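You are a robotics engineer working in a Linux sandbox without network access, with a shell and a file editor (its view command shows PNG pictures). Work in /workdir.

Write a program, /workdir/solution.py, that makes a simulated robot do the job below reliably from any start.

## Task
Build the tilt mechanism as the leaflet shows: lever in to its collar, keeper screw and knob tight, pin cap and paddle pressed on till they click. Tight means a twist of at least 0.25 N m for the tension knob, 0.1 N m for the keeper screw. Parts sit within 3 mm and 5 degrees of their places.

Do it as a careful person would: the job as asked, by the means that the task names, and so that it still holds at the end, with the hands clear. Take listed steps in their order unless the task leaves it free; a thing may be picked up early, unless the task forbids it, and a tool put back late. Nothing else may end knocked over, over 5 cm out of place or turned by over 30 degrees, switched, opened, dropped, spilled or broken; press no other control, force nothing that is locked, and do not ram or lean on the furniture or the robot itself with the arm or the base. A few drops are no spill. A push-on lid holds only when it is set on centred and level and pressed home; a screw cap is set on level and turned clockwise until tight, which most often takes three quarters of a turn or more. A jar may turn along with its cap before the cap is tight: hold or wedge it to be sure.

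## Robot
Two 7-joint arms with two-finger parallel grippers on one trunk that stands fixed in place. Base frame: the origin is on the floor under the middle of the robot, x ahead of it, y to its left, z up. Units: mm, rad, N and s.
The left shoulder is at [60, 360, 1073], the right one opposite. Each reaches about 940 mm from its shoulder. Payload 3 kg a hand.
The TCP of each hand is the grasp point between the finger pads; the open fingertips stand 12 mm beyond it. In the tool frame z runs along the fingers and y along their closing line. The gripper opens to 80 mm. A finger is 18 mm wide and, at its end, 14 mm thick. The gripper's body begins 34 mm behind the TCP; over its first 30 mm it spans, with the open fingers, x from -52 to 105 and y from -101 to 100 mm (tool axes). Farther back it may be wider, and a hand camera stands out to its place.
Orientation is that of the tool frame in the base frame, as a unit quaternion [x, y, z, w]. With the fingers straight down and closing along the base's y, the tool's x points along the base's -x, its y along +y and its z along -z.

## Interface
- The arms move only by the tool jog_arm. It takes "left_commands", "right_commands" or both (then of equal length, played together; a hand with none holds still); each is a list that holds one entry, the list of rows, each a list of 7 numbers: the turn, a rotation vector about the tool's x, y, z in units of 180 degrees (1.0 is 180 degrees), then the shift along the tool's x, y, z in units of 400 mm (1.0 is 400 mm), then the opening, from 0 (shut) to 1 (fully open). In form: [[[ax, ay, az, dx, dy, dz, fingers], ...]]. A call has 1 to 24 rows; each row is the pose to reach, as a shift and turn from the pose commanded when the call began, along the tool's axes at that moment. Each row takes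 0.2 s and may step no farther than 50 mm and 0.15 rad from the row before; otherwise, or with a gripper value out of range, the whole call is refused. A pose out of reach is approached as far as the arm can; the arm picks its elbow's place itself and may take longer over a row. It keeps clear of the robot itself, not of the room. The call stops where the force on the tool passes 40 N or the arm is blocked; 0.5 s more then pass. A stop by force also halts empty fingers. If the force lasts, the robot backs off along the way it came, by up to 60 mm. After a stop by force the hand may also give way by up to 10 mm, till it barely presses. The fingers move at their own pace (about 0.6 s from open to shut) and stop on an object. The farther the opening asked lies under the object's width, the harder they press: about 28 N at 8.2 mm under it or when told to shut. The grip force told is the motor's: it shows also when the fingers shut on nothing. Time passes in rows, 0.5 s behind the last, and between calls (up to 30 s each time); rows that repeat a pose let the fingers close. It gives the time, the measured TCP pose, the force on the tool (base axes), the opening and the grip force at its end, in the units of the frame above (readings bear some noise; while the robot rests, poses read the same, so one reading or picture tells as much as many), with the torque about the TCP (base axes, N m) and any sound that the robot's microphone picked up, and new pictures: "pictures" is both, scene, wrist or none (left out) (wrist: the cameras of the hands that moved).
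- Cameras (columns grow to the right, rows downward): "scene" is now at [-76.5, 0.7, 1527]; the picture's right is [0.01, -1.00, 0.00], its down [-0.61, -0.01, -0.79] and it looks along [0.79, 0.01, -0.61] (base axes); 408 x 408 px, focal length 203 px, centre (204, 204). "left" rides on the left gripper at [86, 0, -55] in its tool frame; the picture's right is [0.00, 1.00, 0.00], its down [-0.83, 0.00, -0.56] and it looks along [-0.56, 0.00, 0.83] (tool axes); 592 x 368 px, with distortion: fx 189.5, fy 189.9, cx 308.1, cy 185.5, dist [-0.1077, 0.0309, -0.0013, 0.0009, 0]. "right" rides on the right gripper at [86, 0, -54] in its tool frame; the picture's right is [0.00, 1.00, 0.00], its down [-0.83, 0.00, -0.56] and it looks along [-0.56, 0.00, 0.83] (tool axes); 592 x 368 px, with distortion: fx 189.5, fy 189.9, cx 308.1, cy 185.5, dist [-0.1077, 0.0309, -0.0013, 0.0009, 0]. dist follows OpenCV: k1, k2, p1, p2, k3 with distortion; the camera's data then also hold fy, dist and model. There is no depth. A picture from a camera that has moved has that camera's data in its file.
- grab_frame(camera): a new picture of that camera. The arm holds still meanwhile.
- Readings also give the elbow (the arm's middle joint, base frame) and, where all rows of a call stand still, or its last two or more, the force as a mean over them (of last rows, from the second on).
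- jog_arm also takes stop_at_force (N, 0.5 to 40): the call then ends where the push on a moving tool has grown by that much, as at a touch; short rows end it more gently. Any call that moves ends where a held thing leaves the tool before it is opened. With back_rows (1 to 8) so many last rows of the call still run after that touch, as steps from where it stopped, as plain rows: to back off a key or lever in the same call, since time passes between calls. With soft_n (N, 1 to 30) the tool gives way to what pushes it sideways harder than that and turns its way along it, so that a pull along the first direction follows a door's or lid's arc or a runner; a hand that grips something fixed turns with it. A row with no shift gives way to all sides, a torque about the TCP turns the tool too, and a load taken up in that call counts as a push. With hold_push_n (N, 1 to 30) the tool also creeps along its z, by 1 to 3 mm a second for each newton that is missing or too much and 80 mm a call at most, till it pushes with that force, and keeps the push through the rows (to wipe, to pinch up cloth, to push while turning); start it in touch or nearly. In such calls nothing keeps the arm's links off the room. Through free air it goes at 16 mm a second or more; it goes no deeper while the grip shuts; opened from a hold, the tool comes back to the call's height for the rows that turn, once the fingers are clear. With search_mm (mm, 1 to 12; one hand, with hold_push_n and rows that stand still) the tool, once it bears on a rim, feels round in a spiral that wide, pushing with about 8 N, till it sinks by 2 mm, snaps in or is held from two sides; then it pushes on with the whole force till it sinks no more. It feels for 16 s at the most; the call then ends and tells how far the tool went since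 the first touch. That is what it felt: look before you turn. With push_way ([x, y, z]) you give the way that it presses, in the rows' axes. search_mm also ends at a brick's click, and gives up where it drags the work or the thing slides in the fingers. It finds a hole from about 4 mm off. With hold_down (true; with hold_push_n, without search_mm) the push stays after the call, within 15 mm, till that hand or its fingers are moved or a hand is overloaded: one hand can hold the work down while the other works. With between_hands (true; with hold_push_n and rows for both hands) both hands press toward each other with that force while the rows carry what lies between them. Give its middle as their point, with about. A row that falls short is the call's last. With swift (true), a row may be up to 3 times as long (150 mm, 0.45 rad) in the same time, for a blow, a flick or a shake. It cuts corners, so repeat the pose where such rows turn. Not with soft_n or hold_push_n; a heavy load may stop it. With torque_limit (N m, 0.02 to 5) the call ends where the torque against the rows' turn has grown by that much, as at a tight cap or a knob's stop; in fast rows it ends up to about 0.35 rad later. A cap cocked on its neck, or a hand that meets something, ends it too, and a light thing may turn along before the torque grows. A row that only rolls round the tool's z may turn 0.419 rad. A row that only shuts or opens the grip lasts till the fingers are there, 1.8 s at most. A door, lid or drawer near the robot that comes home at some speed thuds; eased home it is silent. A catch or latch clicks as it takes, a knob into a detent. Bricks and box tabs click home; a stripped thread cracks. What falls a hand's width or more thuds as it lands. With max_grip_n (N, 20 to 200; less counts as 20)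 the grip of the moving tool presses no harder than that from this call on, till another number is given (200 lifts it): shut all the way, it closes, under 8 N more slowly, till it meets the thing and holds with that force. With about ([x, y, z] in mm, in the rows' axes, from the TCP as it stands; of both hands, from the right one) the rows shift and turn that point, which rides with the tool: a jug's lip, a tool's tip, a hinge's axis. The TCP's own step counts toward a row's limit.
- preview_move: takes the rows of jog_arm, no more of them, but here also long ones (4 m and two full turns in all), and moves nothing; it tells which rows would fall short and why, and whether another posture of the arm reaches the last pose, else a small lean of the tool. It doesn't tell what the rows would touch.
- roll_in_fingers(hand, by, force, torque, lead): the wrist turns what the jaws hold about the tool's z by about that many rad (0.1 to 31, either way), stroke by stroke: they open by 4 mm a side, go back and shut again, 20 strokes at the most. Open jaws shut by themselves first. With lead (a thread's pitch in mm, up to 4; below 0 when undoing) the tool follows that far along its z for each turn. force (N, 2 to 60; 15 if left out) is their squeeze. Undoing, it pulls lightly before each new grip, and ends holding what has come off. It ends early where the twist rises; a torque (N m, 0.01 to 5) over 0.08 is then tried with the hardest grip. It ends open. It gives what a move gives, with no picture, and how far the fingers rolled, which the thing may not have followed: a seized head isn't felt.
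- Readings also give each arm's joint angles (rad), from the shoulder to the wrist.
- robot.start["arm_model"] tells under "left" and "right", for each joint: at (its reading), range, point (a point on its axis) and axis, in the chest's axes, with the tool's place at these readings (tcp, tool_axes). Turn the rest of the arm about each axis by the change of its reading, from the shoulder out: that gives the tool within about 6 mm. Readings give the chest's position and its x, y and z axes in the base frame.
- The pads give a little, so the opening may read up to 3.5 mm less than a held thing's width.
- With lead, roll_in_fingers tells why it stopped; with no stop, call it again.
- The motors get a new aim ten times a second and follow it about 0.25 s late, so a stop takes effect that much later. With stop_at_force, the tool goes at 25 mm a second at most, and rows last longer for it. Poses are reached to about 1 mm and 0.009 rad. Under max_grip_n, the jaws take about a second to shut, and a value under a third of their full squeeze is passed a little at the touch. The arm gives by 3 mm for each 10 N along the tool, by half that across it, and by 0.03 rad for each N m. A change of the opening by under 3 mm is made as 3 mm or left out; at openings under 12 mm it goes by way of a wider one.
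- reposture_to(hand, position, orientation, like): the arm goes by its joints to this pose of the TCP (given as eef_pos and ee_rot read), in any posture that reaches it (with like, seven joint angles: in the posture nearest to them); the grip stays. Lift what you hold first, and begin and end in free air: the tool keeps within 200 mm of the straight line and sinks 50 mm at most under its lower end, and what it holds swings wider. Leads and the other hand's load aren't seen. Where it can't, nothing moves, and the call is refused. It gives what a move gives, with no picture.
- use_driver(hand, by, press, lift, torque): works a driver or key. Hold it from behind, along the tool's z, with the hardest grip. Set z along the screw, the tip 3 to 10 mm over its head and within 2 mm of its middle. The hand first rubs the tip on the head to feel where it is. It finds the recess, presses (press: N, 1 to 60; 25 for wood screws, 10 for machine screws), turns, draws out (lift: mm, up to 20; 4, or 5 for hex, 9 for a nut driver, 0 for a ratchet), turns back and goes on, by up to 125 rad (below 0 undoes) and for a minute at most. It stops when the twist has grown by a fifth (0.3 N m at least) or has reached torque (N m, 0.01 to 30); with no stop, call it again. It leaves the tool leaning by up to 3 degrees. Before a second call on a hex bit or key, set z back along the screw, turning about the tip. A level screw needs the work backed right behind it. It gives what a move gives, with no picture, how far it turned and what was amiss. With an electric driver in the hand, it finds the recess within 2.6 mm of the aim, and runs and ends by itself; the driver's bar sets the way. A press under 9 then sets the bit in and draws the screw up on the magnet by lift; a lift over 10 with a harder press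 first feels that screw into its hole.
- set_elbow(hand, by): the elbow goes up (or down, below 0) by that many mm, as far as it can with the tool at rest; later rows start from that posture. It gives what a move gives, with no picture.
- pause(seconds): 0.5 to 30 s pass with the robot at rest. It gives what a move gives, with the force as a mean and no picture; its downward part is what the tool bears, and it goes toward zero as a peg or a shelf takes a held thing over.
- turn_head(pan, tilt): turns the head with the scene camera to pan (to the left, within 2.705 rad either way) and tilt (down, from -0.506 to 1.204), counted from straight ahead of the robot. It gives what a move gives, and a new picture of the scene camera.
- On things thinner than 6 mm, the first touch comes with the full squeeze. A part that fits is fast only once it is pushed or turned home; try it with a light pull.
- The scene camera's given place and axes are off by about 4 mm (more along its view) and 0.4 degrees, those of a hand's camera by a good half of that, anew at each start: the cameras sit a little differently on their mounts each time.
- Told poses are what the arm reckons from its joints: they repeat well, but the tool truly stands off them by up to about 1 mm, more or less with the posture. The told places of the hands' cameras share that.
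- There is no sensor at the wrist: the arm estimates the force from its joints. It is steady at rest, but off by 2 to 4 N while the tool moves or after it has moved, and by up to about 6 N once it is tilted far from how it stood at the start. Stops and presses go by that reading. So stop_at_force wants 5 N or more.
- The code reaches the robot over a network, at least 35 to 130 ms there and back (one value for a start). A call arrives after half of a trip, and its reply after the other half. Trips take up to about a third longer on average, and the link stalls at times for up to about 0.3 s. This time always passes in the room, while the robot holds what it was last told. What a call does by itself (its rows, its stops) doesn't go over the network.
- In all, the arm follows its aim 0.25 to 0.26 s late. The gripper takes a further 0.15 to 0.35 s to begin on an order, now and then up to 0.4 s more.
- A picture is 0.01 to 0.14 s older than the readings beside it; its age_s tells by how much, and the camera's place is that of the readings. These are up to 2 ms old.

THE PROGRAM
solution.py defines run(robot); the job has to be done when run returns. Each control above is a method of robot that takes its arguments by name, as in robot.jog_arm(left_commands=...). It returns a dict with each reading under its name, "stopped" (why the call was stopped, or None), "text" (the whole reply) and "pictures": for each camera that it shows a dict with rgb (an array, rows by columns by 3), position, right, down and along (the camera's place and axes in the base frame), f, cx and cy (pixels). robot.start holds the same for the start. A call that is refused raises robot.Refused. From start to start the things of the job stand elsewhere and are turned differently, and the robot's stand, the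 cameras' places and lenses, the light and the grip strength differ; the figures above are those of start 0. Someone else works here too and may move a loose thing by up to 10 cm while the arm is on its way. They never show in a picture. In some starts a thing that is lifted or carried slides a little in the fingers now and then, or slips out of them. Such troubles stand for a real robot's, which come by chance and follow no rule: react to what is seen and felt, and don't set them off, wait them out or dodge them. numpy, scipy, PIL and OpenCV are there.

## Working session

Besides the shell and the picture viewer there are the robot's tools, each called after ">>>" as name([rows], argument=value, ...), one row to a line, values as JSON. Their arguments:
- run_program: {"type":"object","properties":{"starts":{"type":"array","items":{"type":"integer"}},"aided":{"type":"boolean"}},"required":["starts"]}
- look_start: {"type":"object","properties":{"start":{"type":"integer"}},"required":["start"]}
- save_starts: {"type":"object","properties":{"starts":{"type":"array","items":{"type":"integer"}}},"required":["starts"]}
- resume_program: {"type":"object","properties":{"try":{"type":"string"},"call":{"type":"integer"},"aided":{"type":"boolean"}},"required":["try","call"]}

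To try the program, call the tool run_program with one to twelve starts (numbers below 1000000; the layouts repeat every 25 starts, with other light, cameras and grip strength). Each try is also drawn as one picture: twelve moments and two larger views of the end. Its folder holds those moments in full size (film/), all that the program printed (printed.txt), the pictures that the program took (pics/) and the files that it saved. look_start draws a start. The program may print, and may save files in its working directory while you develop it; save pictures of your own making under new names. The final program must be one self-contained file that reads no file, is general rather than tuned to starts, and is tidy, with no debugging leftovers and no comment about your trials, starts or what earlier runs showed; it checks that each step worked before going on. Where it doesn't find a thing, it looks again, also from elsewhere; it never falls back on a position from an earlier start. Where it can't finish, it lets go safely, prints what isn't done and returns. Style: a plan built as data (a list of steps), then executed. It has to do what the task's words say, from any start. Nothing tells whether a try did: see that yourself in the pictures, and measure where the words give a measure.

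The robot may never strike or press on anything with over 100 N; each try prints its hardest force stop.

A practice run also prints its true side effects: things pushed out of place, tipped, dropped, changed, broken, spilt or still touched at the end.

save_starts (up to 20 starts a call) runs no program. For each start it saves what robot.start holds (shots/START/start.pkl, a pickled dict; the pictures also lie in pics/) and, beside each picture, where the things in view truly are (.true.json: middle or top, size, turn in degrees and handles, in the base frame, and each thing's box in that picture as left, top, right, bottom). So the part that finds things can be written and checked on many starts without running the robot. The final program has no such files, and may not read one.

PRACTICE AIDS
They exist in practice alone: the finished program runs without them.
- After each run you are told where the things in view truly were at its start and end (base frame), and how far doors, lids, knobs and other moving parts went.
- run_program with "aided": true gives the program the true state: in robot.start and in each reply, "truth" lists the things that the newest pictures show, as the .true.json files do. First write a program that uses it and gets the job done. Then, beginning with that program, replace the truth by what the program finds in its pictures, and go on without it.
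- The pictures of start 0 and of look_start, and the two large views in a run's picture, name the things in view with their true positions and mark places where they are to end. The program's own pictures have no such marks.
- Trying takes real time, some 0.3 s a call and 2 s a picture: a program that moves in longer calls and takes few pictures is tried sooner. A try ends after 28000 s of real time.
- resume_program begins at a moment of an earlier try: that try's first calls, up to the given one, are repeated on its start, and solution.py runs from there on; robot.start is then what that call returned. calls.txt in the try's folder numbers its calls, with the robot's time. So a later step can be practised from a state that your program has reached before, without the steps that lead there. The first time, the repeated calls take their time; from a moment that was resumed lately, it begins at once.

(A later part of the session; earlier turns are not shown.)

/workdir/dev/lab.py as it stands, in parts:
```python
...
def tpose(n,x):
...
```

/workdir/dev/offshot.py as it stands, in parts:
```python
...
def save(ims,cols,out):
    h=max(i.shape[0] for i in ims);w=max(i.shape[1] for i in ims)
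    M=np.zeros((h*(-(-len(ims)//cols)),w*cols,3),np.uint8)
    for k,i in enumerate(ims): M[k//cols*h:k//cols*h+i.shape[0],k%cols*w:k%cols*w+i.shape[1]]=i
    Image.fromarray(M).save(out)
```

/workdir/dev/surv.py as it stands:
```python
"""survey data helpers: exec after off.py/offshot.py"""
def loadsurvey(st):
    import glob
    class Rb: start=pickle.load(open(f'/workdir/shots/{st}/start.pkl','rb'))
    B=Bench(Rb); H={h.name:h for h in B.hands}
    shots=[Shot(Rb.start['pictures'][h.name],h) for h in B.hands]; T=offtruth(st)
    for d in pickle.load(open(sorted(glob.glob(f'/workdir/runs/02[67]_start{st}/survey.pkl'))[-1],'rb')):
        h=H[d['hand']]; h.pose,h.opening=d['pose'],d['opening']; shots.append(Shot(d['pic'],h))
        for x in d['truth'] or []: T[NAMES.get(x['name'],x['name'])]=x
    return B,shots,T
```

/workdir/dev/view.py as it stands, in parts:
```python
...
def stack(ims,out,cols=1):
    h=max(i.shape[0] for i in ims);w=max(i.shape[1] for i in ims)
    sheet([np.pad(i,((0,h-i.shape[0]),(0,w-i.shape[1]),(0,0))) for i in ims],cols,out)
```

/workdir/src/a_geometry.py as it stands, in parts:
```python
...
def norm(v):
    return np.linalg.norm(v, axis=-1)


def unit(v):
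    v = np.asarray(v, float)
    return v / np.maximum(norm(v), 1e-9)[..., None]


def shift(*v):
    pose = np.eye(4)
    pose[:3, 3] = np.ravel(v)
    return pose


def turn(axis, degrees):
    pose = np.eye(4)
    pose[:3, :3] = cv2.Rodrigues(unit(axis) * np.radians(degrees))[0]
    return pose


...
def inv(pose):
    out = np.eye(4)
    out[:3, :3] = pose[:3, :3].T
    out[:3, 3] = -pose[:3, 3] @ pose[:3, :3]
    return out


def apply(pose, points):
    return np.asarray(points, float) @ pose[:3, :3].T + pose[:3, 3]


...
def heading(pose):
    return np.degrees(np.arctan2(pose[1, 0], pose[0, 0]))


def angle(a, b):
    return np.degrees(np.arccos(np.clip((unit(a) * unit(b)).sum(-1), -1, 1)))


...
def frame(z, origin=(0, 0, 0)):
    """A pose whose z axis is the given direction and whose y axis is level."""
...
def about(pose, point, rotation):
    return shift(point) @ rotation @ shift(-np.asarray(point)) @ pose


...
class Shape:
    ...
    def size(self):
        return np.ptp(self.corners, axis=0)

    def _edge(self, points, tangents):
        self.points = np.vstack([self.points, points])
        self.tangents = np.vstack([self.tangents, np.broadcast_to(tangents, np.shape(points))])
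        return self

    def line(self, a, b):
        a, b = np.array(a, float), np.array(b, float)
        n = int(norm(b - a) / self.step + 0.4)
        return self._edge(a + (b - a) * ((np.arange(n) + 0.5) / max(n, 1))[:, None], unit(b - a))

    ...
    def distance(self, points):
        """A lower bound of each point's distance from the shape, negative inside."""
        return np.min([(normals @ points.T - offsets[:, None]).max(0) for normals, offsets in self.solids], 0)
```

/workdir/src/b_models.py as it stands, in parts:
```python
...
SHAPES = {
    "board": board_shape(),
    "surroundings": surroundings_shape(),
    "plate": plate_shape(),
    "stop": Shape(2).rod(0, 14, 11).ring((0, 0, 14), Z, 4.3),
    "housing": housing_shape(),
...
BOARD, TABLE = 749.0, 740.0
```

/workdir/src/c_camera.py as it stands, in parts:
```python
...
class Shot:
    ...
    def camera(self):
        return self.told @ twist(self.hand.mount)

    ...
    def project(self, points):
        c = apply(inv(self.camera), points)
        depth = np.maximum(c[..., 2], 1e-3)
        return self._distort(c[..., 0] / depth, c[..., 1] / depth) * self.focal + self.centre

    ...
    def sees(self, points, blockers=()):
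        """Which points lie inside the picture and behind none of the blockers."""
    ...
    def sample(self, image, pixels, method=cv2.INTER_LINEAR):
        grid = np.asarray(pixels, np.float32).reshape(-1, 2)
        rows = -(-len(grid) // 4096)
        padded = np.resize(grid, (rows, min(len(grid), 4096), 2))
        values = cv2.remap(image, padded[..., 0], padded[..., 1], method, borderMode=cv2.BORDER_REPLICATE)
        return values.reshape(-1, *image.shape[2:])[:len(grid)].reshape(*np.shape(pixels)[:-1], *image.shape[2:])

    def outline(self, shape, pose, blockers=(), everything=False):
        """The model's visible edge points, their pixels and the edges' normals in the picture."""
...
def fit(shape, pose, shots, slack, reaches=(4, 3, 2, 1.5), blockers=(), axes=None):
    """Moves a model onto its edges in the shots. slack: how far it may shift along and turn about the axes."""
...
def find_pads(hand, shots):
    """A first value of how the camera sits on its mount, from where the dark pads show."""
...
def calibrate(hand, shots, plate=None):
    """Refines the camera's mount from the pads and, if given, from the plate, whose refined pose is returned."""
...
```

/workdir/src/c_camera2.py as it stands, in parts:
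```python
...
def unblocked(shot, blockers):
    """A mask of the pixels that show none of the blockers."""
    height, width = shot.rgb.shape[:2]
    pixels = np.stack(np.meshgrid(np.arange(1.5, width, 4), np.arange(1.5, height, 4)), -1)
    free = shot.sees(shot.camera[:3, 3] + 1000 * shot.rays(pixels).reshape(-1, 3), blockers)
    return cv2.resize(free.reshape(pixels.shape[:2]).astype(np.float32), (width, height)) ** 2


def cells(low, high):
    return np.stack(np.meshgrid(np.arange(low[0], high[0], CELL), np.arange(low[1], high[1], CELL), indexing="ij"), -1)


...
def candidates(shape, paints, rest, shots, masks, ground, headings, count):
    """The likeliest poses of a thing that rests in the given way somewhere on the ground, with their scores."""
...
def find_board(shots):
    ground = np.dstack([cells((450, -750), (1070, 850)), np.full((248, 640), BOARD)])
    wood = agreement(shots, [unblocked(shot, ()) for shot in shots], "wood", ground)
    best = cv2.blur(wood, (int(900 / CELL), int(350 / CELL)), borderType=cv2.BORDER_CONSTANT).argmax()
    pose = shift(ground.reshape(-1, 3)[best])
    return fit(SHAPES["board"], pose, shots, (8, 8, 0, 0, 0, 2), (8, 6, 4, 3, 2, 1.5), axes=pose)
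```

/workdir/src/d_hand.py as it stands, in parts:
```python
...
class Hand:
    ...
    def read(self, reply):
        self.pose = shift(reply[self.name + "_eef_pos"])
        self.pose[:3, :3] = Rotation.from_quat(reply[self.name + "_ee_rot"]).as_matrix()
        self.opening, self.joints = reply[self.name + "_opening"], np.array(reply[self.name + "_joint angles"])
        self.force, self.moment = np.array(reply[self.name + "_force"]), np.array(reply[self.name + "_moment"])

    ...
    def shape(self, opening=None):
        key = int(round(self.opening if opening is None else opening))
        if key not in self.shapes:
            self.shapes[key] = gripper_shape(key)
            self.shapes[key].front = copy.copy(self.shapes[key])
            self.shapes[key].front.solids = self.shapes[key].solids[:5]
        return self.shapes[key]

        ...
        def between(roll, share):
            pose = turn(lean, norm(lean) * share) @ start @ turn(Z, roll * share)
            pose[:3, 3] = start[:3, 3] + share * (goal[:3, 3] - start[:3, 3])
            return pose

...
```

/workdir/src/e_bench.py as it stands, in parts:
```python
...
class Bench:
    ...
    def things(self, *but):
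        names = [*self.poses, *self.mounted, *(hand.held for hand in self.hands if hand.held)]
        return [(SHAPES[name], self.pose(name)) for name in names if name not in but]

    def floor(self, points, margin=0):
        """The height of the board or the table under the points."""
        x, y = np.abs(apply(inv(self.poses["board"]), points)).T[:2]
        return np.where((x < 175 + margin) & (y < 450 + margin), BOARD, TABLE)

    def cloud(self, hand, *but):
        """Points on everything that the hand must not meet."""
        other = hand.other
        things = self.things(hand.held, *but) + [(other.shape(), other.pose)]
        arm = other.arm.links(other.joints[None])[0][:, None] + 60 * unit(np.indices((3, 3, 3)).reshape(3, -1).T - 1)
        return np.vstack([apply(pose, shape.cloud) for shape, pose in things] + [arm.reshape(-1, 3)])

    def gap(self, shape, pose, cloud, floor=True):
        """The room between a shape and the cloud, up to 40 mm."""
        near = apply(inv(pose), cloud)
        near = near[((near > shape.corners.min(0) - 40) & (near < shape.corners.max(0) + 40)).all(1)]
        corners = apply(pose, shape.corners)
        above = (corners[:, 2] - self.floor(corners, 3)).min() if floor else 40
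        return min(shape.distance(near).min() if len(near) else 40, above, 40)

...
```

```bash
cd /workdir; cat > dev/t4.py <<'E'
exec(open('dev/off.py').read()); exec(open('dev/offshot.py').read()); exec(open('dev/surv.py').read())
import sys
np.set_printoptions(precision=1)
def resting(shape, elevation, spin=0):
    pose = turn(Y, 90 - elevation) @ turn(Z, spin)
    return shift(*-apply(pose, shape.middle)[:2], -apply(pose, shape.corners)[:, 2].min()) @ pose
A=lambda c:[(c,-9,999)]
D={'plate':([('dark',19,21)],[90],7.5),'gas lift':([('grey',0,85),('dark',85,200)],[0],10),'housing':(A('dark'),[90],10),
 'screwdriver':([('red',101,124),('dark',124,190)],[2.3],10),'knob':(A('dark'),[90],360),'paddle':(A('dark'),[0],15),'lever':(A('dark'),[0],5),'pin':(A('grey'),[3],10),'washer':(A('grey'),[90],360),
 'stop':(A('red'),[90],360),'cap':(A('orange'),[90],360),'keeper':(A('grey'),[90],15),'sleeve':(A('steel'),[90],360),'spring':(A('grey'),[90],360),'screw':(A('steel'),[12,-90],30)}
CR={'pin':frame(Y,(-134,275.3,14)),'lever':frame(-Y,(-139,-80,14)),'gas lift':frame(-Y,(-78,-140,28)),'washer':shift(-5,325,7)}
for st in map(int,sys.argv[1:]):
    B,shots,T=loadsurvey(st)
    for h in B.hands: find_pads(h,[s for s in shots if s.hand is h][:3])
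    B.poses['board']=B.poses['surroundings']=bp=find_board(shots).pose
    g=apply(bp,np.array([(x,y,0) for x in range(-160,161,10) for y in range(-430,431,10)]))
    for h in B.hands: h.wood=np.median(np.vstack([s.sample(s.smooth,s.project(g[s.sees(g)])) for s in shots if s.hand is h]),0)
    xy=cells((525,bp[1,3]-600),(960,bp[1,3]+600)); ground=np.dstack([xy,xy[...,:1]]); ground[...,2]=B.floor(ground.reshape(-1,3)).reshape(xy.shape[:2])
    for n,(paints,rests,step) in D.items():
        t=time.time(); sh=SHAPES[n]; blockers=B.things(); masks=[unblocked(s,blockers) for s in shots]
        c=[(1,bp@CR[n])] if n in CR else []
        if not c:
          for e in rests: c+=candidates(sh,paints,resting(sh,e),shots,masks,ground,np.arange(0,360,step) if e!=-90 else [0],8 if n=='screw' else 4)
        t1=time.time(); out=[]
        for sc,p in c:
            m=apply(p,sh.middle); near=sorted(shots,key=lambda s:norm(s.camera[:3,3]-m)+1000*(~s.sees(m[None],blockers)[0]))[:4]
            fl=B.floor(apply(p,sh.corners),2); edge=fl.min()<fl.max() or (B.floor(apply(p,sh.corners),-2).min()<fl.max())
            sl=(4,4,4,12,12,8) if edge else (4,4,.5,.3,.3,8)
            f=fit(sh,p,near,sl,(6,4,3,2,1.5) if sh.size.max()>30 else (3,2,1.5),blockers)
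            out.append((f.support+.3*sc,sc,f))
        out.sort(key=lambda o:-o[0]); f=out[0][2]; B.poses[n]=f.pose
        m=apply(f.pose,sh.middle); x=T.get(n)
        other=[o for o in out[1:] if norm(apply(o[2].pose,sh.corners).mean(0)-apply(f.pose,sh.corners).mean(0))>8 or angle(o[2].pose[:3,2],f.pose[:3,2])>60 or (n in('plate','housing','keeper') and angle(o[2].pose[:3,0],f.pose[:3,0])>30)]
        e=m-x['centre'] if x else m
        ye=(heading(f.pose)-heading(tpose(n,x))+180)%360-180 if n in('plate','housing','keeper') else 0
        te=angle(f.pose[:3,2],Z)-x['tilt'] if x and n!='screwdriver' else 0
        flag='!!!' if norm(e)>3 or abs(ye)>3 or abs(te)>6 else ''
        print(st,'%-11s'%n,e,'yaw %.1f tilt %.0f | sc %.2f sup %.2f'%(ye,te,out[0][1],f.support),'| next sc %.2f sup %.2f'%(other[0][1],other[0][2].support) if other else '','| %.1f %.1fs'%(t1-t,time.time()-t1),flag)
        if n=='plate':
            for h in B.hands: print('   cal',h.name,(calibrate(h,[s for s in shots if s.hand is h],f.pose)[:3,3]-tpose(n,x)[:3,3]),h.mount.round(2).tolist())
E
python3 dev/t4.py 0 6
```

```text
0 plate       [-0.2  0.2  0.4] yaw -0.1 tilt 0 | sc 0.76 sup 0.45 | next sc 0.76 sup 0.23 | 0.7 0.4s 
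   cal left [ 1.1 -1.3 -1.4] [-1.75, 3.31, -3.15, -0.23, -0.03, -0.31]
   cal right [ 0.7 -0.  -1.1] [0.99, 0.98, -0.8, 0.12, -0.17, -0.02]
0 gas lift    [ 0.9 -0.3 -0.4] yaw 0.0 tilt 0 | sc 1.00 sup 0.56  | 0.1 0.0s 
0 housing     [-61.2 161.4   0.6] yaw 88.5 tilt 0 | sc 0.61 sup 0.08 | next sc 0.56 sup 0.07 | 0.6 0.2s !!!
0 screwdriver [-2.4 -0.7 -0.9] yaw 0.0 tilt 0 | sc 0.52 sup 0.47 | next sc 0.46 sup 0.14 | 1.3 0.3s 
0 knob        [-277.7 -699.9   -9. ] yaw 0.0 tilt 0 | sc 0.47 sup 0.05 | next sc 0.47 sup 0.05 | 0.3 0.2s !!!
0 paddle      [-0.1  0.9 -0.4] yaw 0.0 tilt 0 | sc 0.58 sup 0.59 | next sc 0.61 sup 0.08 | 0.5 0.2s 
0 lever       [-0.5 -0.4  0.4] yaw 0.0 tilt -0 | sc 1.00 sup 0.84  | 0.1 0.1s 
0 pin         [-0.9 -0.3 -0.2] yaw 0.0 tilt 0 | sc 1.00 sup 0.55  | 0.2 0.1s 
0 washer      [-0.5  0.4  0.3] yaw 0.0 tilt 0 | sc 1.00 sup 0.60  | 0.2 0.1s 
0 stop        [ 0.2 -0.1 -0.5] yaw 0.0 tilt 0 | sc 0.71 sup 0.71 | next sc 0.33 sup 0.24 | 0.4 0.2s 
0 cap         [ 0.3 -0.7  0.4] yaw 0.0 tilt 0 | sc 0.74 sup 0.68 | next sc 0.29 sup 0.17 | 0.3 0.1s 
0 keeper      [ 0.  -0.2 -0.3] yaw -0.4 tilt 0 | sc 0.64 sup 0.65 | next sc 0.73 sup 0.46 | 0.6 0.2s 
0 sleeve      [ 206.7 -285.6    3.7] yaw 0.0 tilt -16 | sc 0.28 sup 0.18 | next sc 0.29 sup 0.17 | 0.4 0.2s !!!
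0 spring      [ 0.2  0.4 -0.5] yaw 0.0 tilt 0 | sc 0.56 sup 0.62 | next sc 0.51 sup 0.22 | 0.4 0.2s 
0 screw       [ 31.5 208.4  12.8] yaw 0.0 tilt 104 | sc 0.56 sup 0.50 | next sc 0.70 sup 0.32 | 0.6 0.6s !!!
6 plate       [-0.1  0.2  0.3] yaw -0.0 tilt 0 | sc 0.78 sup 0.44 | next sc 0.78 sup 0.19 | 0.6 0.4s 
   cal left [ 1.1 -0.7 -0.9] [1.97, 0.08, 0.35, 0.08, 0.06, -0.09]
   cal right [ 0.7  0.2 -0.2] [-1.62, -1.32, 0.99, -0.14, -0.07, 0.01]
6 gas lift    [ 0.5 -0.5 -0.6] yaw 0.0 tilt 0 | sc 1.00 sup 0.40  | 0.1 0.0s 
6 housing     [-69.4 249.1  -6.8] yaw -158.7 tilt 6 | sc 0.64 sup 0.06 | next sc 0.67 sup 0.06 | 0.6 0.2s !!!
6 screwdriver [-0.7 -0.3 -0.9] yaw 0.0 tilt 0 | sc 0.54 sup 0.47 | next sc 0.44 sup 0.14 | 1.4 0.5s 
6 knob        [-136.2 -429.7   -4. ] yaw 0.0 tilt -22 | sc 0.50 sup 0.05 | next sc 0.50 sup 0.05 | 0.3 0.2s !!!
6 paddle      [ 0.2  0.1 -0.5] yaw 0.0 tilt 0 | sc 0.64 sup 0.44 | next sc 0.64 sup 0.08 | 0.5 0.2s 
6 lever       [-0.3 -0.6  0.3] yaw 0.0 tilt -0 | sc 1.00 sup 0.73  | 0.2 0.1s 
6 pin         [-0.2 -0.3  0.3] yaw 0.0 tilt -0 | sc 1.00 sup 0.58  | 0.2 0.1s 
6 washer      [-0.1  0.1  1. ] yaw 0.0 tilt 0 | sc 1.00 sup 0.58  | 0.2 0.0s 
6 stop        [ 0.3 -0.   0.1] yaw 0.0 tilt 0 | sc 0.74 sup 0.79 | next sc 0.23 sup 0.15 | 0.3 0.1s 
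6 cap         [ 0.3 -0.8  0.6] yaw 0.0 tilt 0 | sc 0.74 sup 0.48 | next sc 0.22 sup 0.08 | 0.4 0.1s 
6 keeper      [ -3.7 474.1   0.5] yaw 149.1 tilt 0 | sc 0.60 sup 0.35 | next sc 0.60 sup 0.15 | 0.7 0.2s !!!
6 sleeve      [-0.   0.4  1.9] yaw 0.0 tilt 1 | sc 0.29 sup 0.69 | next sc 0.28 sup 0.21 | 0.4 0.2s 
6 spring      [ 0.3  0.1 -0.2] yaw 0.0 tilt 0 | sc 0.45 sup 0.58 | next sc 0.46 sup 0.23 | 0.4 0.2s 
6 screw       [189.4 546.4   8.9] yaw 0.0 tilt 2 | sc 0.68 sup 0.28 | next sc 0.78 sup 0.23 | 0.7 0.6s !!!
```

```bash
cd /workdir; python3 - <<'E'
exec(open('dev/off.py').read()); exec(open('dev/offshot.py').read()); exec(open('dev/surv.py').read())
ims=[]
for st in (0,4,5):
    B,shots,T=loadsurvey(st)
    for h in B.hands: find_pads(h,[s for s in shots if s.hand is h][:3])
    bp=find_board(shots).pose
    xs,ys=np.arange(400,-300,-1.5),np.arange(900,-800,-1.5)
    g=apply(bp,np.stack([*np.meshgrid(xs,ys,indexing='ij'),np.full((len(xs),len(ys)),-9)],-1))
    tot=w=0
    for s in shots:
        m=unblocked(s,()); px=s.project(g); k=s.sample(m,px)*(300/norm(g-s.camera[:3,3]))**6
        tot=tot+s.sample(s.rgb,px)*k[...,None]; w=w+k
    im=np.uint8(np.clip(tot/(w[...,None]+1e-9),0,255)).copy()
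    for x in (-200,-225,200): cv2.line(im,(0,int((400-x)/1.5)),(40,int((400-x)/1.5)),(255,0,0))
    for y in (-550,-600,550,600): cv2.line(im,(int((900-y)/1.5),380),(int((900-y)/1.5),440),(255,0,0))
    ims.append(im)
save(ims,1,'tmp/m.png')
E
```

```text
(no output)
```

View /workdir/tmp/m.png

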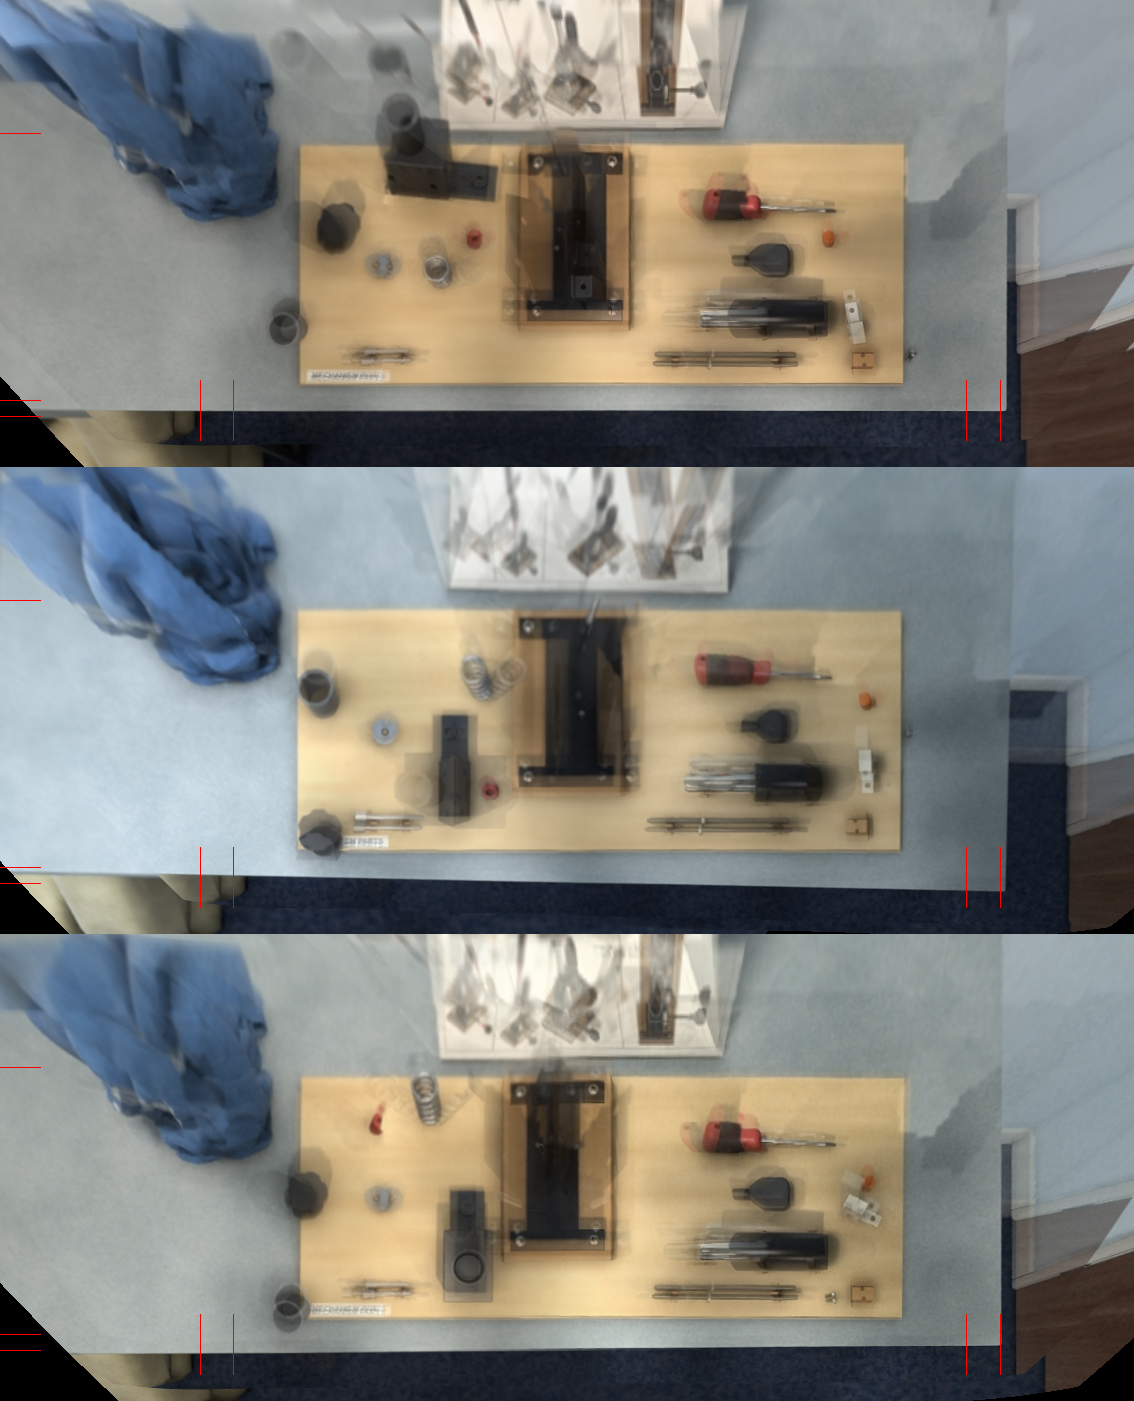

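```bash
cd /workdir; cat > src/c_camera2.py <<'E'


# ---------------------------------------------------------------- finding things

CELL = 2.5


def ramp(value, low, high):
    return np.clip((value - low) / (high - low), 0, 1)


def cells(low, high):
    return np.stack(np.meshgrid(np.arange(low[0], high[0], CELL), np.arange(low[1], high[1], CELL), indexing="ij"), -1)


def beyond(board, points):
    """How far the points lie outside the board's outline."""
    return (np.abs(apply(inv(board), points)[..., :2]) - (175, 450)).max(-1)


def floor(board, points, margin=0):
    """The height of the board or the table under the points."""
    return np.where(beyond(board, points) < margin, BOARD, TABLE)


class Evidence:
    """The colours in some shots, leaving out the pixels that known things explain."""

    def __init__(self, shots, board=None, blockers=()):
        self.shots, self.board, self.blockers, self.layers = shots, board, blockers, {}

    def colours(self, shot, colour):
        """For each pixel how much it looks like the colour, measured against the board's wood, and if it counts."""
        height, width = shot.rgb.shape[:2]
        spread = lambda values: cv2.resize(np.float32(values).reshape(height // 4, width // 4), (width, height))
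        eye, rays = shot.camera[:3, 3], shot.rays(np.mgrid[1.5:width:4, 1.5:height:4].T.reshape(-1, 2))
        counts = shot.sees(eye + 1000 * rays, self.blockers)
        red, green, blue = np.moveaxis(np.log((shot.smooth + 10) / (shot.hand.wood + 10)), 2, 0)
        if colour == "wood":
            return np.dstack([ramp(red - blue, -0.3, -0.15) * ramp(green, -0.9, -0.6), spread(counts) ** 2])
        behind = eye + rays * (BOARD - eye[2]) / np.minimum(rays[:, 2:], -0.01)
        counts &= (apply(inv(self.board), behind)[:, :2] > (-208, -590)).all(1)
        around = np.log((cv2.medianBlur(shot.rgb[..., 2].astype(np.uint8), 45) + 10.0) / (shot.hand.wood[2] + 10))
        stands_out = np.maximum(spread(beyond(self.board, behind)) < -3, ramp(np.abs(around - blue), 0.12, 0.4))
        like = {"grey": ramp(blue - red, 0.05, 0.22) * ramp(green - red, -0.3, -0.1) * stands_out,
                "dark": ramp(-green, 0.4, 0.8) * ramp(green - red, -0.3, -0.1),
                "red": ramp(red + blue - 2 * green, 0.3, 0.6),
                "orange": ramp(red - blue, 0.25, 0.55) * ramp(green - blue, 0, 0.15)}[colour]
        return np.dstack([like, spread(counts) ** 2])

    def agreement(self, colour, points):
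        """How much the shots agree that the points have the colour; near shots count most."""
        if colour not in self.layers:
            self.layers[colour] = [np.float32(self.colours(shot, colour)) for shot in self.shots]
        total = weights = 0
        for shot, layers in zip(self.shots, self.layers[colour]):
            values = shot.sample(layers, shot.project(points))
            weight = values[..., 1] * (300 / np.maximum(norm(points - shot.camera[:3, 3]), 200)) ** 3
            total, weights = total + weight * values[..., 0], weights + weight
        return np.float32(total / (weights + 0.15))

    def painted(self, name, pose):
        """How well the inside of a part at this pose has the part's colours."""
        shares = []
        for colour, low, high in PARTS[name].paints:
            points = SHAPES[name].between(low, high)
            shares.append(self.agreement(colour, apply(pose, 0.8 * points + 0.2 * points.mean(0))).mean())
        return np.mean(shares)

    def candidates(self, name, rest, ground, count):
        """The likeliest poses of a part that rests in the given way somewhere on the ground."""
        shape = SHAPES[name]
        radius = (norm(apply(rest, shape.corners)[:, :2]).max() // CELL + 4) * CELL
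        around = cells((-radius, -radius), (radius + 1, radius + 1))
        headings = np.zeros(1) if PARTS[name].spin < 180 and abs(rest[2, 2]) > 0.99 else np.arange(0, 360, 7.5 if radius > 70 else 20)
        scores = np.zeros((len(headings), *ground.shape[:2]), np.float32)
        for colour, low, high in PARTS[name].paints:
            heights = apply(rest, shape.between(low, high))[:, 2]
            for share in (0.3, 0.75) if np.ptp(heights) > 12 else (0.5,):
                height = heights.min() + share * np.ptp(heights)
                seen = self.agreement(colour, ground + height * Z)
                for score, yaw in zip(scores, headings):
                    points = apply(inv(turn(Z, yaw) @ rest), np.dstack([around, around[..., :1] * 0 + height]).reshape(-1, 3))
                    away = np.max([shape.distance(points), low - points[:, 2], points[:, 2] - high], 0).reshape(around.shape[:2])
                    inside, halo = away < 0.5, (away > 2.5) & (away < 8)
                    score += cv2.filter2D(seen, -1, np.float32(inside / max(inside.sum(), 1) - 0.8 * halo / max(halo.sum(), 1)))
        index = np.indices(scores.shape, sparse=True)
        for _ in range(count):
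            k, i, j = np.unravel_index(scores.argmax(), scores.shape)
            yield shift(ground[i, j]) @ turn(Z, headings[k]) @ rest
            alike = np.abs((headings - headings[k] + 180) % 360 - 180) < 50
            scores[alike[index[0]] & (np.hypot(index[1] - i, index[2] - j) * CELL < max(0.4 * radius, 10))] = -9

    def examine(self, name, pose):
        """Fits a part near the pose; at the board's edge it may lean. The support then weighs its colours too."""
        shape, middle = SHAPES[name], apply(pose, SHAPES[name].middle)
        shots = sorted(self.shots, key=lambda s: norm(s.camera[:3, 3] - middle) + 999 * ~s.sees(middle[None], self.blockers)[0])
        outside = beyond(self.board, apply(pose, shape.corners))
        poses, slack = [pose], (4, 4, 0.5, 0.3, 0.3, 8)
        if outside.min() < 2 and outside.max() > -2 and shape.size.max() < 100:
            out = unit([beyond(self.board, middle + axis) - beyond(self.board, middle) for axis in np.eye(3)])
            edge = (middle - out * beyond(self.board, middle)) * (1, 1, 0) + BOARD * Z
            level = shift(0, 0, BOARD - apply(pose, shape.corners)[:, 2].min()) @ pose
            poses, slack = [pose, about(level, edge, turn(np.cross(Z, out), 19))], (4, 4, 3, 8, 8, 8)
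        reaches = (6, 4, 3, 2, 1.5) if shape.size.max() > 30 else (3, 2, 1.5, 1.5)
        best = max((fit(shape, pose, shots[:4], slack, reaches, self.blockers) for pose in poses), key=lambda f: f.support)
        best.support *= ramp(self.painted(name, best.pose), -0.1, 0.6) * ramp(best.count, 0, 30)
        return best

    def search(self, name, centre, radius):
        """The best places of a part within the radius of the centre, best first."""
        part, (x, y) = PARTS[name], self.board[:2, 3]
        xy = cells(np.maximum(centre[:2] - radius, (x - 215, y - 580)), np.minimum(centre[:2] + radius, (x + 195, y + 580)))
        ground = np.dstack([xy, floor(self.board, np.dstack([xy, xy[..., :1]]))])
        fits = [] if part.cradle is None else [self.examine(name, self.board @ part.cradle)]
        for rest in part.rests:
            if max((f.support for f in fits), default=0) < 0.4 or name == "screw":
                fits += [self.examine(name, pose) for pose in self.candidates(name, rest, ground, 12 if name == "screw" else 5)]
        return sorted(fits, key=lambda f: -f.support)


def find_board(shots):
    xy = cells((450, -750), (1070, 850))
    ground = np.dstack([xy, np.full(xy.shape[:2], BOARD)])
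    wood = Evidence(shots).agreement("wood", ground)
    best = cv2.blur(wood, (int(900 / CELL), int(350 / CELL)), borderType=cv2.BORDER_CONSTANT).argmax()
    pose = shift(ground.reshape(-1, 3)[best])
    return fit(SHAPES["board"], pose, shots, (8, 8, 0, 0, 0, 2), (8, 6, 4, 3, 2, 1.5), axes=pose)
E
python3 - <<'E'
p='/workdir/src/a_geometry.py'; s=open(p).read()
s=s.replace('''    def _edge(self, points, tangents):''','''    def between(self, low, high):
        return self.cloud[(self.cloud[:, 2] >= low) & (self.cloud[:, 2] <= high)]

    def _edge(self, points, tangents):''')
open(p,'w').write(s)
E
cat > src/b_parts.py <<'E'


# ---------------------------------------------------------------- the parts

@dataclass
class Part:
    paints: list
    rests: list
    spin: float
    cradle: np.ndarray = None


def rests(name, *attitudes):
    """The poses in which a part lies on a floor at the origin, from the slope of its z and its spin about it."""
    shape, poses = SHAPES[name], []
    for slope, spin in attitudes:
        pose = turn(Y, 90 - slope) @ turn(Z, spin)
        poses.append(shift(*-apply(pose, shape.middle)[:2], -apply(pose, shape.corners)[:, 2].min()) @ pose)
    return poses

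UPRIGHT, LYING, INVERTED = (90, 0), (0, 0), (-90, 0)
DARK, GREY = [("dark", 0, 999)], [("grey", 0, 999)]
PARTS = {
 "plate": Part([("dark", 19, 21)], rests("plate", UPRIGHT), 360),
 "gas lift": Part([("grey", 0, 85), ("dark", 85, 200)], rests("gas lift", LYING), 15, frame(-Y,(-78,-140,28))),
 "housing": Part(DARK, rests("housing", UPRIGHT), 360),
 "screwdriver": Part([("red", 101, 124), ("dark", 124, 190)], rests("screwdriver", (2.3, 0)), 15),
 "knob": Part(DARK, rests("knob", UPRIGHT), 15),
 "paddle": Part(DARK, rests("paddle", LYING), 180),
 "lever": Part(DARK, rests("lever", LYING), 15, frame(-Y,(-139,-80,14))),
 "pin": Part(GREY, rests("pin", (3,0)), 15, frame(Y,(-134,275.3,14))),
 "washer": Part(GREY, rests("washer", UPRIGHT), 15, shift(-5,325,7)),
 "stop": Part([("red",0,99)], rests("stop", UPRIGHT), 15),
 "cap": Part([("orange",0,99)], rests("cap", UPRIGHT), 15),
 "keeper": Part(GREY, rests("keeper", UPRIGHT), 360),
 "sleeve": Part(GREY, rests("sleeve", UPRIGHT), 15),
 "spring": Part(GREY, rests("spring", UPRIGHT), 15),
 "screw": Part(GREY, rests("screw", (12,0), INVERTED), 15),
}
E
sed -i 's/self.floor(/floor(self.poses["board"], /' src/e_bench.py
cat > dev/t4.py <<'E'
exec(open('dev/off.py').read()); exec(open('dev/offshot.py').read()); exec(open('dev/surv.py').read())
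import sys
np.set_printoptions(precision=1)
for st in map(int,sys.argv[1:]):
    B,shots,T=loadsurvey(st); t0=time.time()
    for h in B.hands: find_pads(h,[s for s in shots if s.hand is h][:3])
    B.poses['board']=B.poses['surroundings']=bp=find_board(shots).pose
    g=apply(bp,np.array([(x,y,0) for x in range(-160,161,10) for y in range(-430,431,10)]))
    for h in B.hands: h.wood=np.median(np.vstack([s.sample(s.smooth,s.project(g[s.sees(g)])) for s in shots if s.hand is h]),0)
    line=''
    for n in PARTS:
        sh=SHAPES[n]; ev=Evidence(shots,bp,B.things()); out=ev.search(n,bp[:3,3],999); f=out[0]; B.poses[n]=f.pose
        m=apply(f.pose,sh.middle); x=T.get(n)
        other=[o for o in out[1:] if norm(apply(o.pose,sh.middle)-m)>8 or angle(o.pose[:3,2],f.pose[:3,2])>60 or (n in('plate','housing','keeper') and angle(o.pose[:3,0],f.pose[:3,0])>30)]
        e=m-x['centre'] if x else m
        ye=(heading(f.pose)-heading(tpose(n,x))+180)%360-180 if n in('plate','housing','keeper') else 0
        te=angle(f.pose[:3,2],Z)-x['tilt'] if x and n!='screwdriver' else 0
        bad=norm(e)>3 or abs(ye)>3 or abs(te)>6
        line+='%s %d/%d '%(n[:4],100*f.support,100*other[0].support if other else 0)
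        if bad: print('  !!',st,n,e,'yaw %.1f tilt %.0f sup %.2f paint %.2f'%(ye,te,f.support,ev.painted(n,f.pose)),x and x['centre'],x and x['tilt'])
    print(st,line,'%.0fs'%(time.time()-t0))
E
(python3 dev/t4.py 0 1 2 3 4 5 > tmp/a.txt &  python3 dev/t4.py 6 7 8 9 10 11 > tmp/b.txt; wait; cat tmp/a.txt tmp/b.txt)
```

```text
  !! 0 housing [-62.7 161.4   0.6] yaw 88.1 tilt 0 sup 0.08 paint 0.55 [883.0, 233.0, 787.0] 0
  !! 0 knob [-133.2   69.3  -10.5] yaw 0.0 tilt 21 sup 0.26 paint 0.51 [799.0, 399.0, 770.0] 0
  !! 0 sleeve [  80.6 -227.2    3.5] yaw 0.0 tilt -16 sup 0.22 paint 0.66 [668.0, 465.0, 764.0] 16
  !! 0 spring [-143.5  116.6   -0.3] yaw 0.0 tilt 6 sup 0.18 paint 0.55 [742.0, 238.0, 769.0] 0
  !! 0 screw [-29.7 870.9  12.7] yaw 0.0 tilt 104 sup 0.42 paint 0.97 [626.0, -462.0, 744.0] 76
0 plat 45/23 gas  54/0 hous 7/7 scre 38/13 knob 26/14 padd 58/36 leve 83/0 pin 48/0 wash 54/0 stop 62/19 cap 65/12 keep 63/46 slee 21/21 spri 18/14 scre 42/38  14s
  !! 1 housing [-50. -31.   1.] yaw -90.3 tilt 0 sup 0.19 paint 0.65 [745.0, 308.0, 787.0] 0
  !! 1 screwdriver [-2.3  2.6 -1.2] yaw 0.0 tilt 0 sup 0.43 paint 0.81 [827.0, -135.0, 764.0] 0
  !! 1 keeper [ 78.8 638.    0.2] yaw 72.2 tilt 0 sup 0.29 paint 0.78 [735.0, -237.0, 769.0] 0
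  !! 1 screw [-64.5 846.   -0. ] yaw 0.0 tilt 2 sup 0.45 paint 0.96 [664.0, -312.0, 753.0] 76
1 plat 42/24 gas  41/0 hous 19/16 scre 43/14 knob 50/14 padd 47/27 leve 77/0 pin 41/0 wash 55/0 stop 64/16 cap 55/7 keep 28/28 slee 53/11 spri 45/16 scre 44/42  12s
  !! 2 housing [104.4 221.    0.7] yaw 49.0 tilt 0 sup 0.07 paint 0.53 [701.0, 299.0, 787.0] 0
  !! 2 knob [-85.1  49.5  -4.9] yaw 0.0 tilt 5 sup 0.28 paint 0.51 [788.0, 497.0, 770.0] 0
  !! 2 keeper [ 93.3 394.6   0. ] yaw 124.7 tilt 0 sup 0.32 paint 0.82 [740.0, 9.0, 769.0] 0
  !! 2 sleeve [  46.  -531.2    0.5] yaw 0.0 tilt 0 sup 0.11 paint 0.46 [703.0, 543.0, 767.0] 0
  !! 2 spring [-241.3   21.4   -0.3] yaw 0.0 tilt 8 sup 0.19 paint 0.53 [845.0, 413.0, 769.0] 0
  !! 2 screw [217.  752.6   3.8] yaw 0.0 tilt 105 sup 0.50 paint 0.70 [614.0, -334.0, 753.0] 75
2 plat 42/23 gas  42/0 hous 6/5 scre 40/15 knob 28/12 padd 49/32 leve 70/0 pin 57/0 wash 58/0 stop 52/22 cap 48/7 keep 31/31 slee 10/9 spri 18/16 scre 50/46  15s
  !! 3 housing [171.7 241.8   0.6] yaw 0.7 tilt 0 sup 0.07 paint 0.38 [701.0, 205.0, 787.0] 0
  !! 3 sleeve [ -26.  -161.     0.7] yaw 0.0 tilt 0 sup 0.31 paint 0.73 [854.0, 440.0, 767.0] 0
  !! 3 spring [-215.8   78.    -0.7] yaw 0.0 tilt 10 sup 0.19 paint 0.54 [823.0, 274.0, 769.0] 0
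  !! 3 screw [ 53.2 598.5  12.7] yaw 0.0 tilt 104 sup 0.44 paint 0.96 [552.0, -212.0, 744.0] 76
3 plat 45/20 gas  41/0 hous 6/6 scre 43/12 knob 40/12 padd 41/27 leve 74/0 pin 60/0 wash 61/0 stop 67/22 cap 51/7 keep 49/36 slee 31/25 spri 19/16 scre 44/43  14s
  !! 4 housing [-139.2  150.1   -8.4] yaw -121.5 tilt 0 sup 0.07 paint 0.33 [711.0, 320.0, 787.0] 0
  !! 4 knob [197.9  -0.5  -0.1] yaw 0.0 tilt 0 sup 0.20 paint 0.54 [601.0, 508.0, 770.0] 0
  !! 4 sleeve [  13.8 -240.     0.4] yaw 0.0 tilt 0 sup 0.26 paint 0.61 [801.0, 515.0, 767.0] 0
  !! 4 spring [-223.5  156.3    0.2] yaw 0.0 tilt 5 sup 0.19 paint 0.59 [823.0, 278.0, 769.0] 0
  !! 4 screw [ 34.8 898.4   8.8] yaw 0.0 tilt -0 sup 0.45 paint 0.48 [776.0, -359.0, 748.0] 180
4 plat 44/23 gas  49/0 hous 6/5 scre 45/15 knob 19/12 padd 57/36 leve 71/0 pin 46/0 wash 50/0 stop 38/8 cap 65/9 keep 53/27 slee 26/22 spri 19/17 scre 44/35  15s
  !! 5 housing [ 84.6 238.8   0.5] yaw 1.9 tilt 0 sup 0.08 paint 0.56 [704.0, 193.0, 787.0] 0
  !! 5 knob [-155.3   20.7   -7.8] yaw 0.0 tilt 5 sup 0.16 paint 0.56 [764.0, 434.0, 770.0] 0
  !! 5 keeper [12.1 23.4  0.1] yaw -179.1 tilt 0 sup 0.44 paint 0.72 [737.0, -393.0, 769.0] 0
  !! 5 sleeve [ 289.5 -203.2    3.4] yaw 0.0 tilt -16 sup 0.26 paint 0.59 [611.0, 455.0, 764.0] 16
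  !! 5 spring [-282.9   94.9   -1. ] yaw 0.0 tilt 3 sup 0.19 paint 0.53 [890.0, 245.0, 769.0] 0
  !! 5 screw [ 1.4 -4.4  3.8] yaw 0.0 tilt 104 sup 0.45 paint 0.79 [617.0, -352.0, 753.0] 76
5 plat 44/21 gas  48/0 hous 8/6 scre 48/16 knob 15/14 padd 56/36 leve 64/0 pin 51/0 wash 57/0 stop 52/17 cap 53/18 keep 43/24 slee 25/23 spri 18/12 scre 44/43  12s
  !! 6 housing [-51.8 231.1   0.7] yaw -112.0 tilt 0 sup 0.05 paint 0.45 [695.0, 250.0, 787.0] 0
  !! 6 knob [176.7 -29.2   1.7] yaw 0.0 tilt -17 sup 0.43 paint 0.59 [662.0, 516.0, 765.0] 22
  !! 6 keeper [ -3.  -27.    0.5] yaw 178.9 tilt 0 sup 0.35 paint 0.67 [793.0, -112.0, 769.0] 0
  !! 6 sleeve [ -28.6 -118.6    0.6] yaw 0.0 tilt 0 sup 0.22 paint 0.75 [839.0, 483.0, 767.0] 0
  !! 6 spring [-206.2   86.7    1.8] yaw 0.0 tilt 5 sup 0.20 paint 0.58 [805.0, 368.0, 769.0] 0
  !! 6 screw [ 19.9 751.8  12.8] yaw 0.0 tilt 104 sup 0.64 paint 0.76 [577.0, -279.0, 744.0] 76
6 plat 44/19 gas  40/0 hous 5/4 scre 44/13 knob 43/11 padd 43/30 leve 70/0 pin 58/0 wash 58/0 stop 80/18 cap 45/4 keep 35/33 slee 21/17 spri 20/19 scre 63/39  14s
  !! 7 housing [143.6 213.1   0.9] yaw 31.3 tilt 0 sup 0.09 paint 0.53 [728.0, 210.0, 787.0] 0
  !! 7 screwdriver [-4.  -0.5 -1. ] yaw 0.0 tilt 0 sup 0.49 paint 0.79 [835.0, -250.0, 764.0] 0
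  !! 7 knob [ -91.9 -693.3   -0. ] yaw 0.0 tilt 0 sup 0.16 paint 0.64 [847.0, 422.0, 770.0] 0
  !! 7 paddle [ 15.8 444.7  -0.3] yaw 0.0 tilt 0 sup 0.14 paint 0.55 [763.0, -249.0, 757.0] 90
  !! 7 screw [-103.6  848.2    3.9] yaw 0.0 tilt 105 sup 0.38 paint 0.95 [702.0, -436.0, 753.0] 75
7 plat 41/21 gas  50/0 hous 9/6 scre 49/14 knob 16/13 padd 13/11 leve 73/0 pin 52/0 wash 56/0 stop 47/12 cap 60/8 keep 62/45 slee 54/21 spri 62/22 scre 37/34  13s
  !! 8 plate [-15.8   0.2   0.3] yaw -0.6 tilt 1 sup 0.26 paint 0.95 [822.0, 128.0, 790.0] 0
  !! 8 housing [ 87.6 256.5  -8.5] yaw 35.4 tilt 0 sup 0.06 paint 0.59 [695.0, 300.0, 787.0] 0
  !! 8 screwdriver [-2.9  1.  -1.4] yaw 0.0 tilt 0 sup 0.48 paint 0.83 [835.0, -150.0, 764.0] 0
  !! 8 knob [-133.6  -14.8   -1.4] yaw 0.0 tilt 5 sup 0.25 paint 0.49 [762.0, 538.0, 770.0] 0
  !! 8 keeper [-28.3   0.9   0.4] yaw -178.8 tilt 0 sup 0.42 paint 0.66 [688.0, -281.0, 769.0] 0
  !! 8 sleeve [ 219.3 -140.9    0.4] yaw 0.0 tilt 0 sup 0.25 paint 0.61 [633.0, 523.0, 767.0] 0
  !! 8 spring [-237.2   54.1    0.5] yaw 0.0 tilt 6 sup 0.20 paint 0.54 [836.0, 383.0, 769.0] 0
8 plat 25/16 gas  54/0 hous 5/4 scre 47/16 knob 25/17 padd 63/37 leve 79/0 pin 43/0 wash 57/0 stop 77/15 cap 65/10 keep 41/31 slee 24/21 spri 20/18 scre 58/44  14s
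  !! 9 housing [-64.7 190.2   0.4] yaw -52.3 tilt 0 sup 0.08 paint 0.47 [858.0, 242.0, 787.0] 0
  !! 9 knob [-214.  -202.1  -12.8] yaw 0.0 tilt 7 sup 0.21 paint 0.54 [787.0, 462.0, 770.0] 0
  !! 9 sleeve [309.1 -29.1   2.4] yaw 0.0 tilt -22 sup 0.14 paint 0.76 [576.0, 263.0, 765.0] 22
  !! 9 spring [-211.   16.   -2.] yaw 0.0 tilt 6 sup 0.20 paint 0.56 [810.0, 378.0, 769.0] 0
  !! 9 screw [-20.  818.7   3.7] yaw 0.0 tilt 104 sup 0.45 paint 0.96 [616.0, -390.0, 753.0] 76
9 plat 46/18 gas  48/0 hous 8/6 scre 51/16 knob 20/18 padd 60/35 leve 73/0 pin 54/0 wash 56/0 stop 71/16 cap 67/16 keep 49/32 slee 14/13 spri 19/14 scre 44/44  14s
  !! 10 housing [ 83.9 199.8   0.7] yaw -4.2 tilt 0 sup 0.08 paint 0.52 [695.0, 200.0, 787.0] 0
  !! 10 screwdriver [-3.1  0.  -1.1] yaw 0.0 tilt 0 sup 0.50 paint 0.75 [835.0, -250.0, 764.0] 0
  !! 10 knob [-77.3  41.6  -4.3] yaw 0.0 tilt 5 sup 0.21 paint 0.48 [753.0, 405.0, 770.0] 0
  !! 10 keeper [ 35.9 768.9   0.2] yaw -85.1 tilt 0 sup 0.37 paint 0.69 [765.0, -408.0, 769.0] 0
  !! 10 sleeve [ -33.8 -251.7    0.6] yaw 0.0 tilt 0 sup 0.11 paint 0.76 [672.0, 445.0, 767.0] 0
  !! 10 spring [ -43.2 -760.6   -0.2] yaw 0.0 tilt 0 sup 0.17 paint 0.77 [820.0, 357.0, 769.0] 0
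  !! 10 screw [236.8 606.7  12.7] yaw 0.0 tilt 104 sup 0.40 paint 0.72 [572.0, -258.0, 744.0] 76
10 plat 47/25 gas  50/0 hous 8/6 scre 49/17 knob 21/14 padd 46/11 leve 77/0 pin 49/0 wash 58/0 stop 64/14 cap 63/7 keep 36/29 slee 10/10 spri 17/14 scre 39/34  12s
  !! 11 plate [ 1.1 -2.2 -2. ] yaw 0.0 tilt 0 sup 0.49 paint 0.93 [855.0, 19.0, 790.0] 0
  !! 11 housing [212.3 230.9   0.5] yaw -1.9 tilt 0 sup 0.09 paint 0.60 [656.0, 186.0, 787.0] 0
  !! 11 screwdriver [-3.5 -2.1 -0.8] yaw 0.0 tilt 0 sup 0.46 paint 0.81 [835.0, -250.0, 764.0] 0
  !! 11 knob [-137.    17.8   -0.9] yaw 0.0 tilt 4 sup 0.21 paint 0.49 [851.0, 419.0, 770.0] 0
  !! 11 cap [-1.4 -2.7  0.5] yaw 0.0 tilt 0 sup 0.62 paint 0.93 [793.0, -318.0, 757.0] 0
  !! 11 keeper [-19.7 -22.3   0.5] yaw -180.0 tilt 0 sup 0.40 paint 0.61 [770.0, -401.0, 769.0] 0
  !! 11 sleeve [ 112.1 -180.6    0.6] yaw 0.0 tilt 0 sup 0.22 paint 0.68 [714.0, 437.0, 767.0] 0
  !! 11 spring [-218.5   85.3   -1.6] yaw 0.0 tilt 6 sup 0.17 paint 0.55 [818.0, 260.0, 769.0] 0
  !! 11 screw [-109.8  810.4   -0.1] yaw 0.0 tilt 3 sup 0.39 paint 0.92 [704.0, -443.0, 753.0] 75
11 plat 48/25 gas  46/0 hous 9/6 scre 46/16 knob 20/18 padd 53/34 leve 44/0 pin 46/0 wash 52/0 stop 71/19 cap 61/21 keep 40/29 slee 22/20 spri 17/12 scre 39/36  13s
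```

```bash
cd /workdir; cat > dev/t5.py <<'E'
exec(open('dev/off.py').read()); exec(open('dev/offshot.py').read()); exec(open('dev/surv.py').read())
import sys
st=int(sys.argv[1]); B,shots,T=loadsurvey(st)
for h in B.hands: find_pads(h,[s for s in shots if s.hand is h][:3])
B.poses['board']=B.poses['surroundings']=bp=find_board(shots).pose
g=apply(bp,np.array([(x,y,0) for x in range(-160,161,10) for y in range(-430,431,10)]))
for h in B.hands: h.wood=np.median(np.vstack([s.sample(s.smooth,s.project(g[s.sees(g)])) for s in shots if s.hand is h]),0)
for n in ('plate','gas lift'): B.poses[n]=tpose(n,T[n])
ev=Evidence(shots,bp,B.things()); x,y=bp[:2,3]
xy=cells((x-215,y-580),(x+195,y+580)); ground=np.dstack([xy,floor(bp,np.dstack([xy,xy[...,:1]]))])
ims=[]
for c,h in (('dark',15),('dark',55),('grey',5),('grey',28)):
    a=ev.agreement(c,ground+h*Z); ims.append(cv2.resize(np.dstack([np.uint8(255*a[::-1,::-1])]*3),None,fx=1.5,fy=1.5))
for k in (4,8):
  for c in ('dark','grey'):
    l=ev.layers[c][k]; ims.append(np.uint8(255*np.dstack([l[...,0],l[...,0]*l[...,1],l[...,0]*l[...,1]+.3*(1-l[...,1])]).clip(0,1))[::-1,::-1][60:306])
save(ims,2,'tmp/m.png')
E
python3 dev/t5.py 6
```

```text
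(no output)
```

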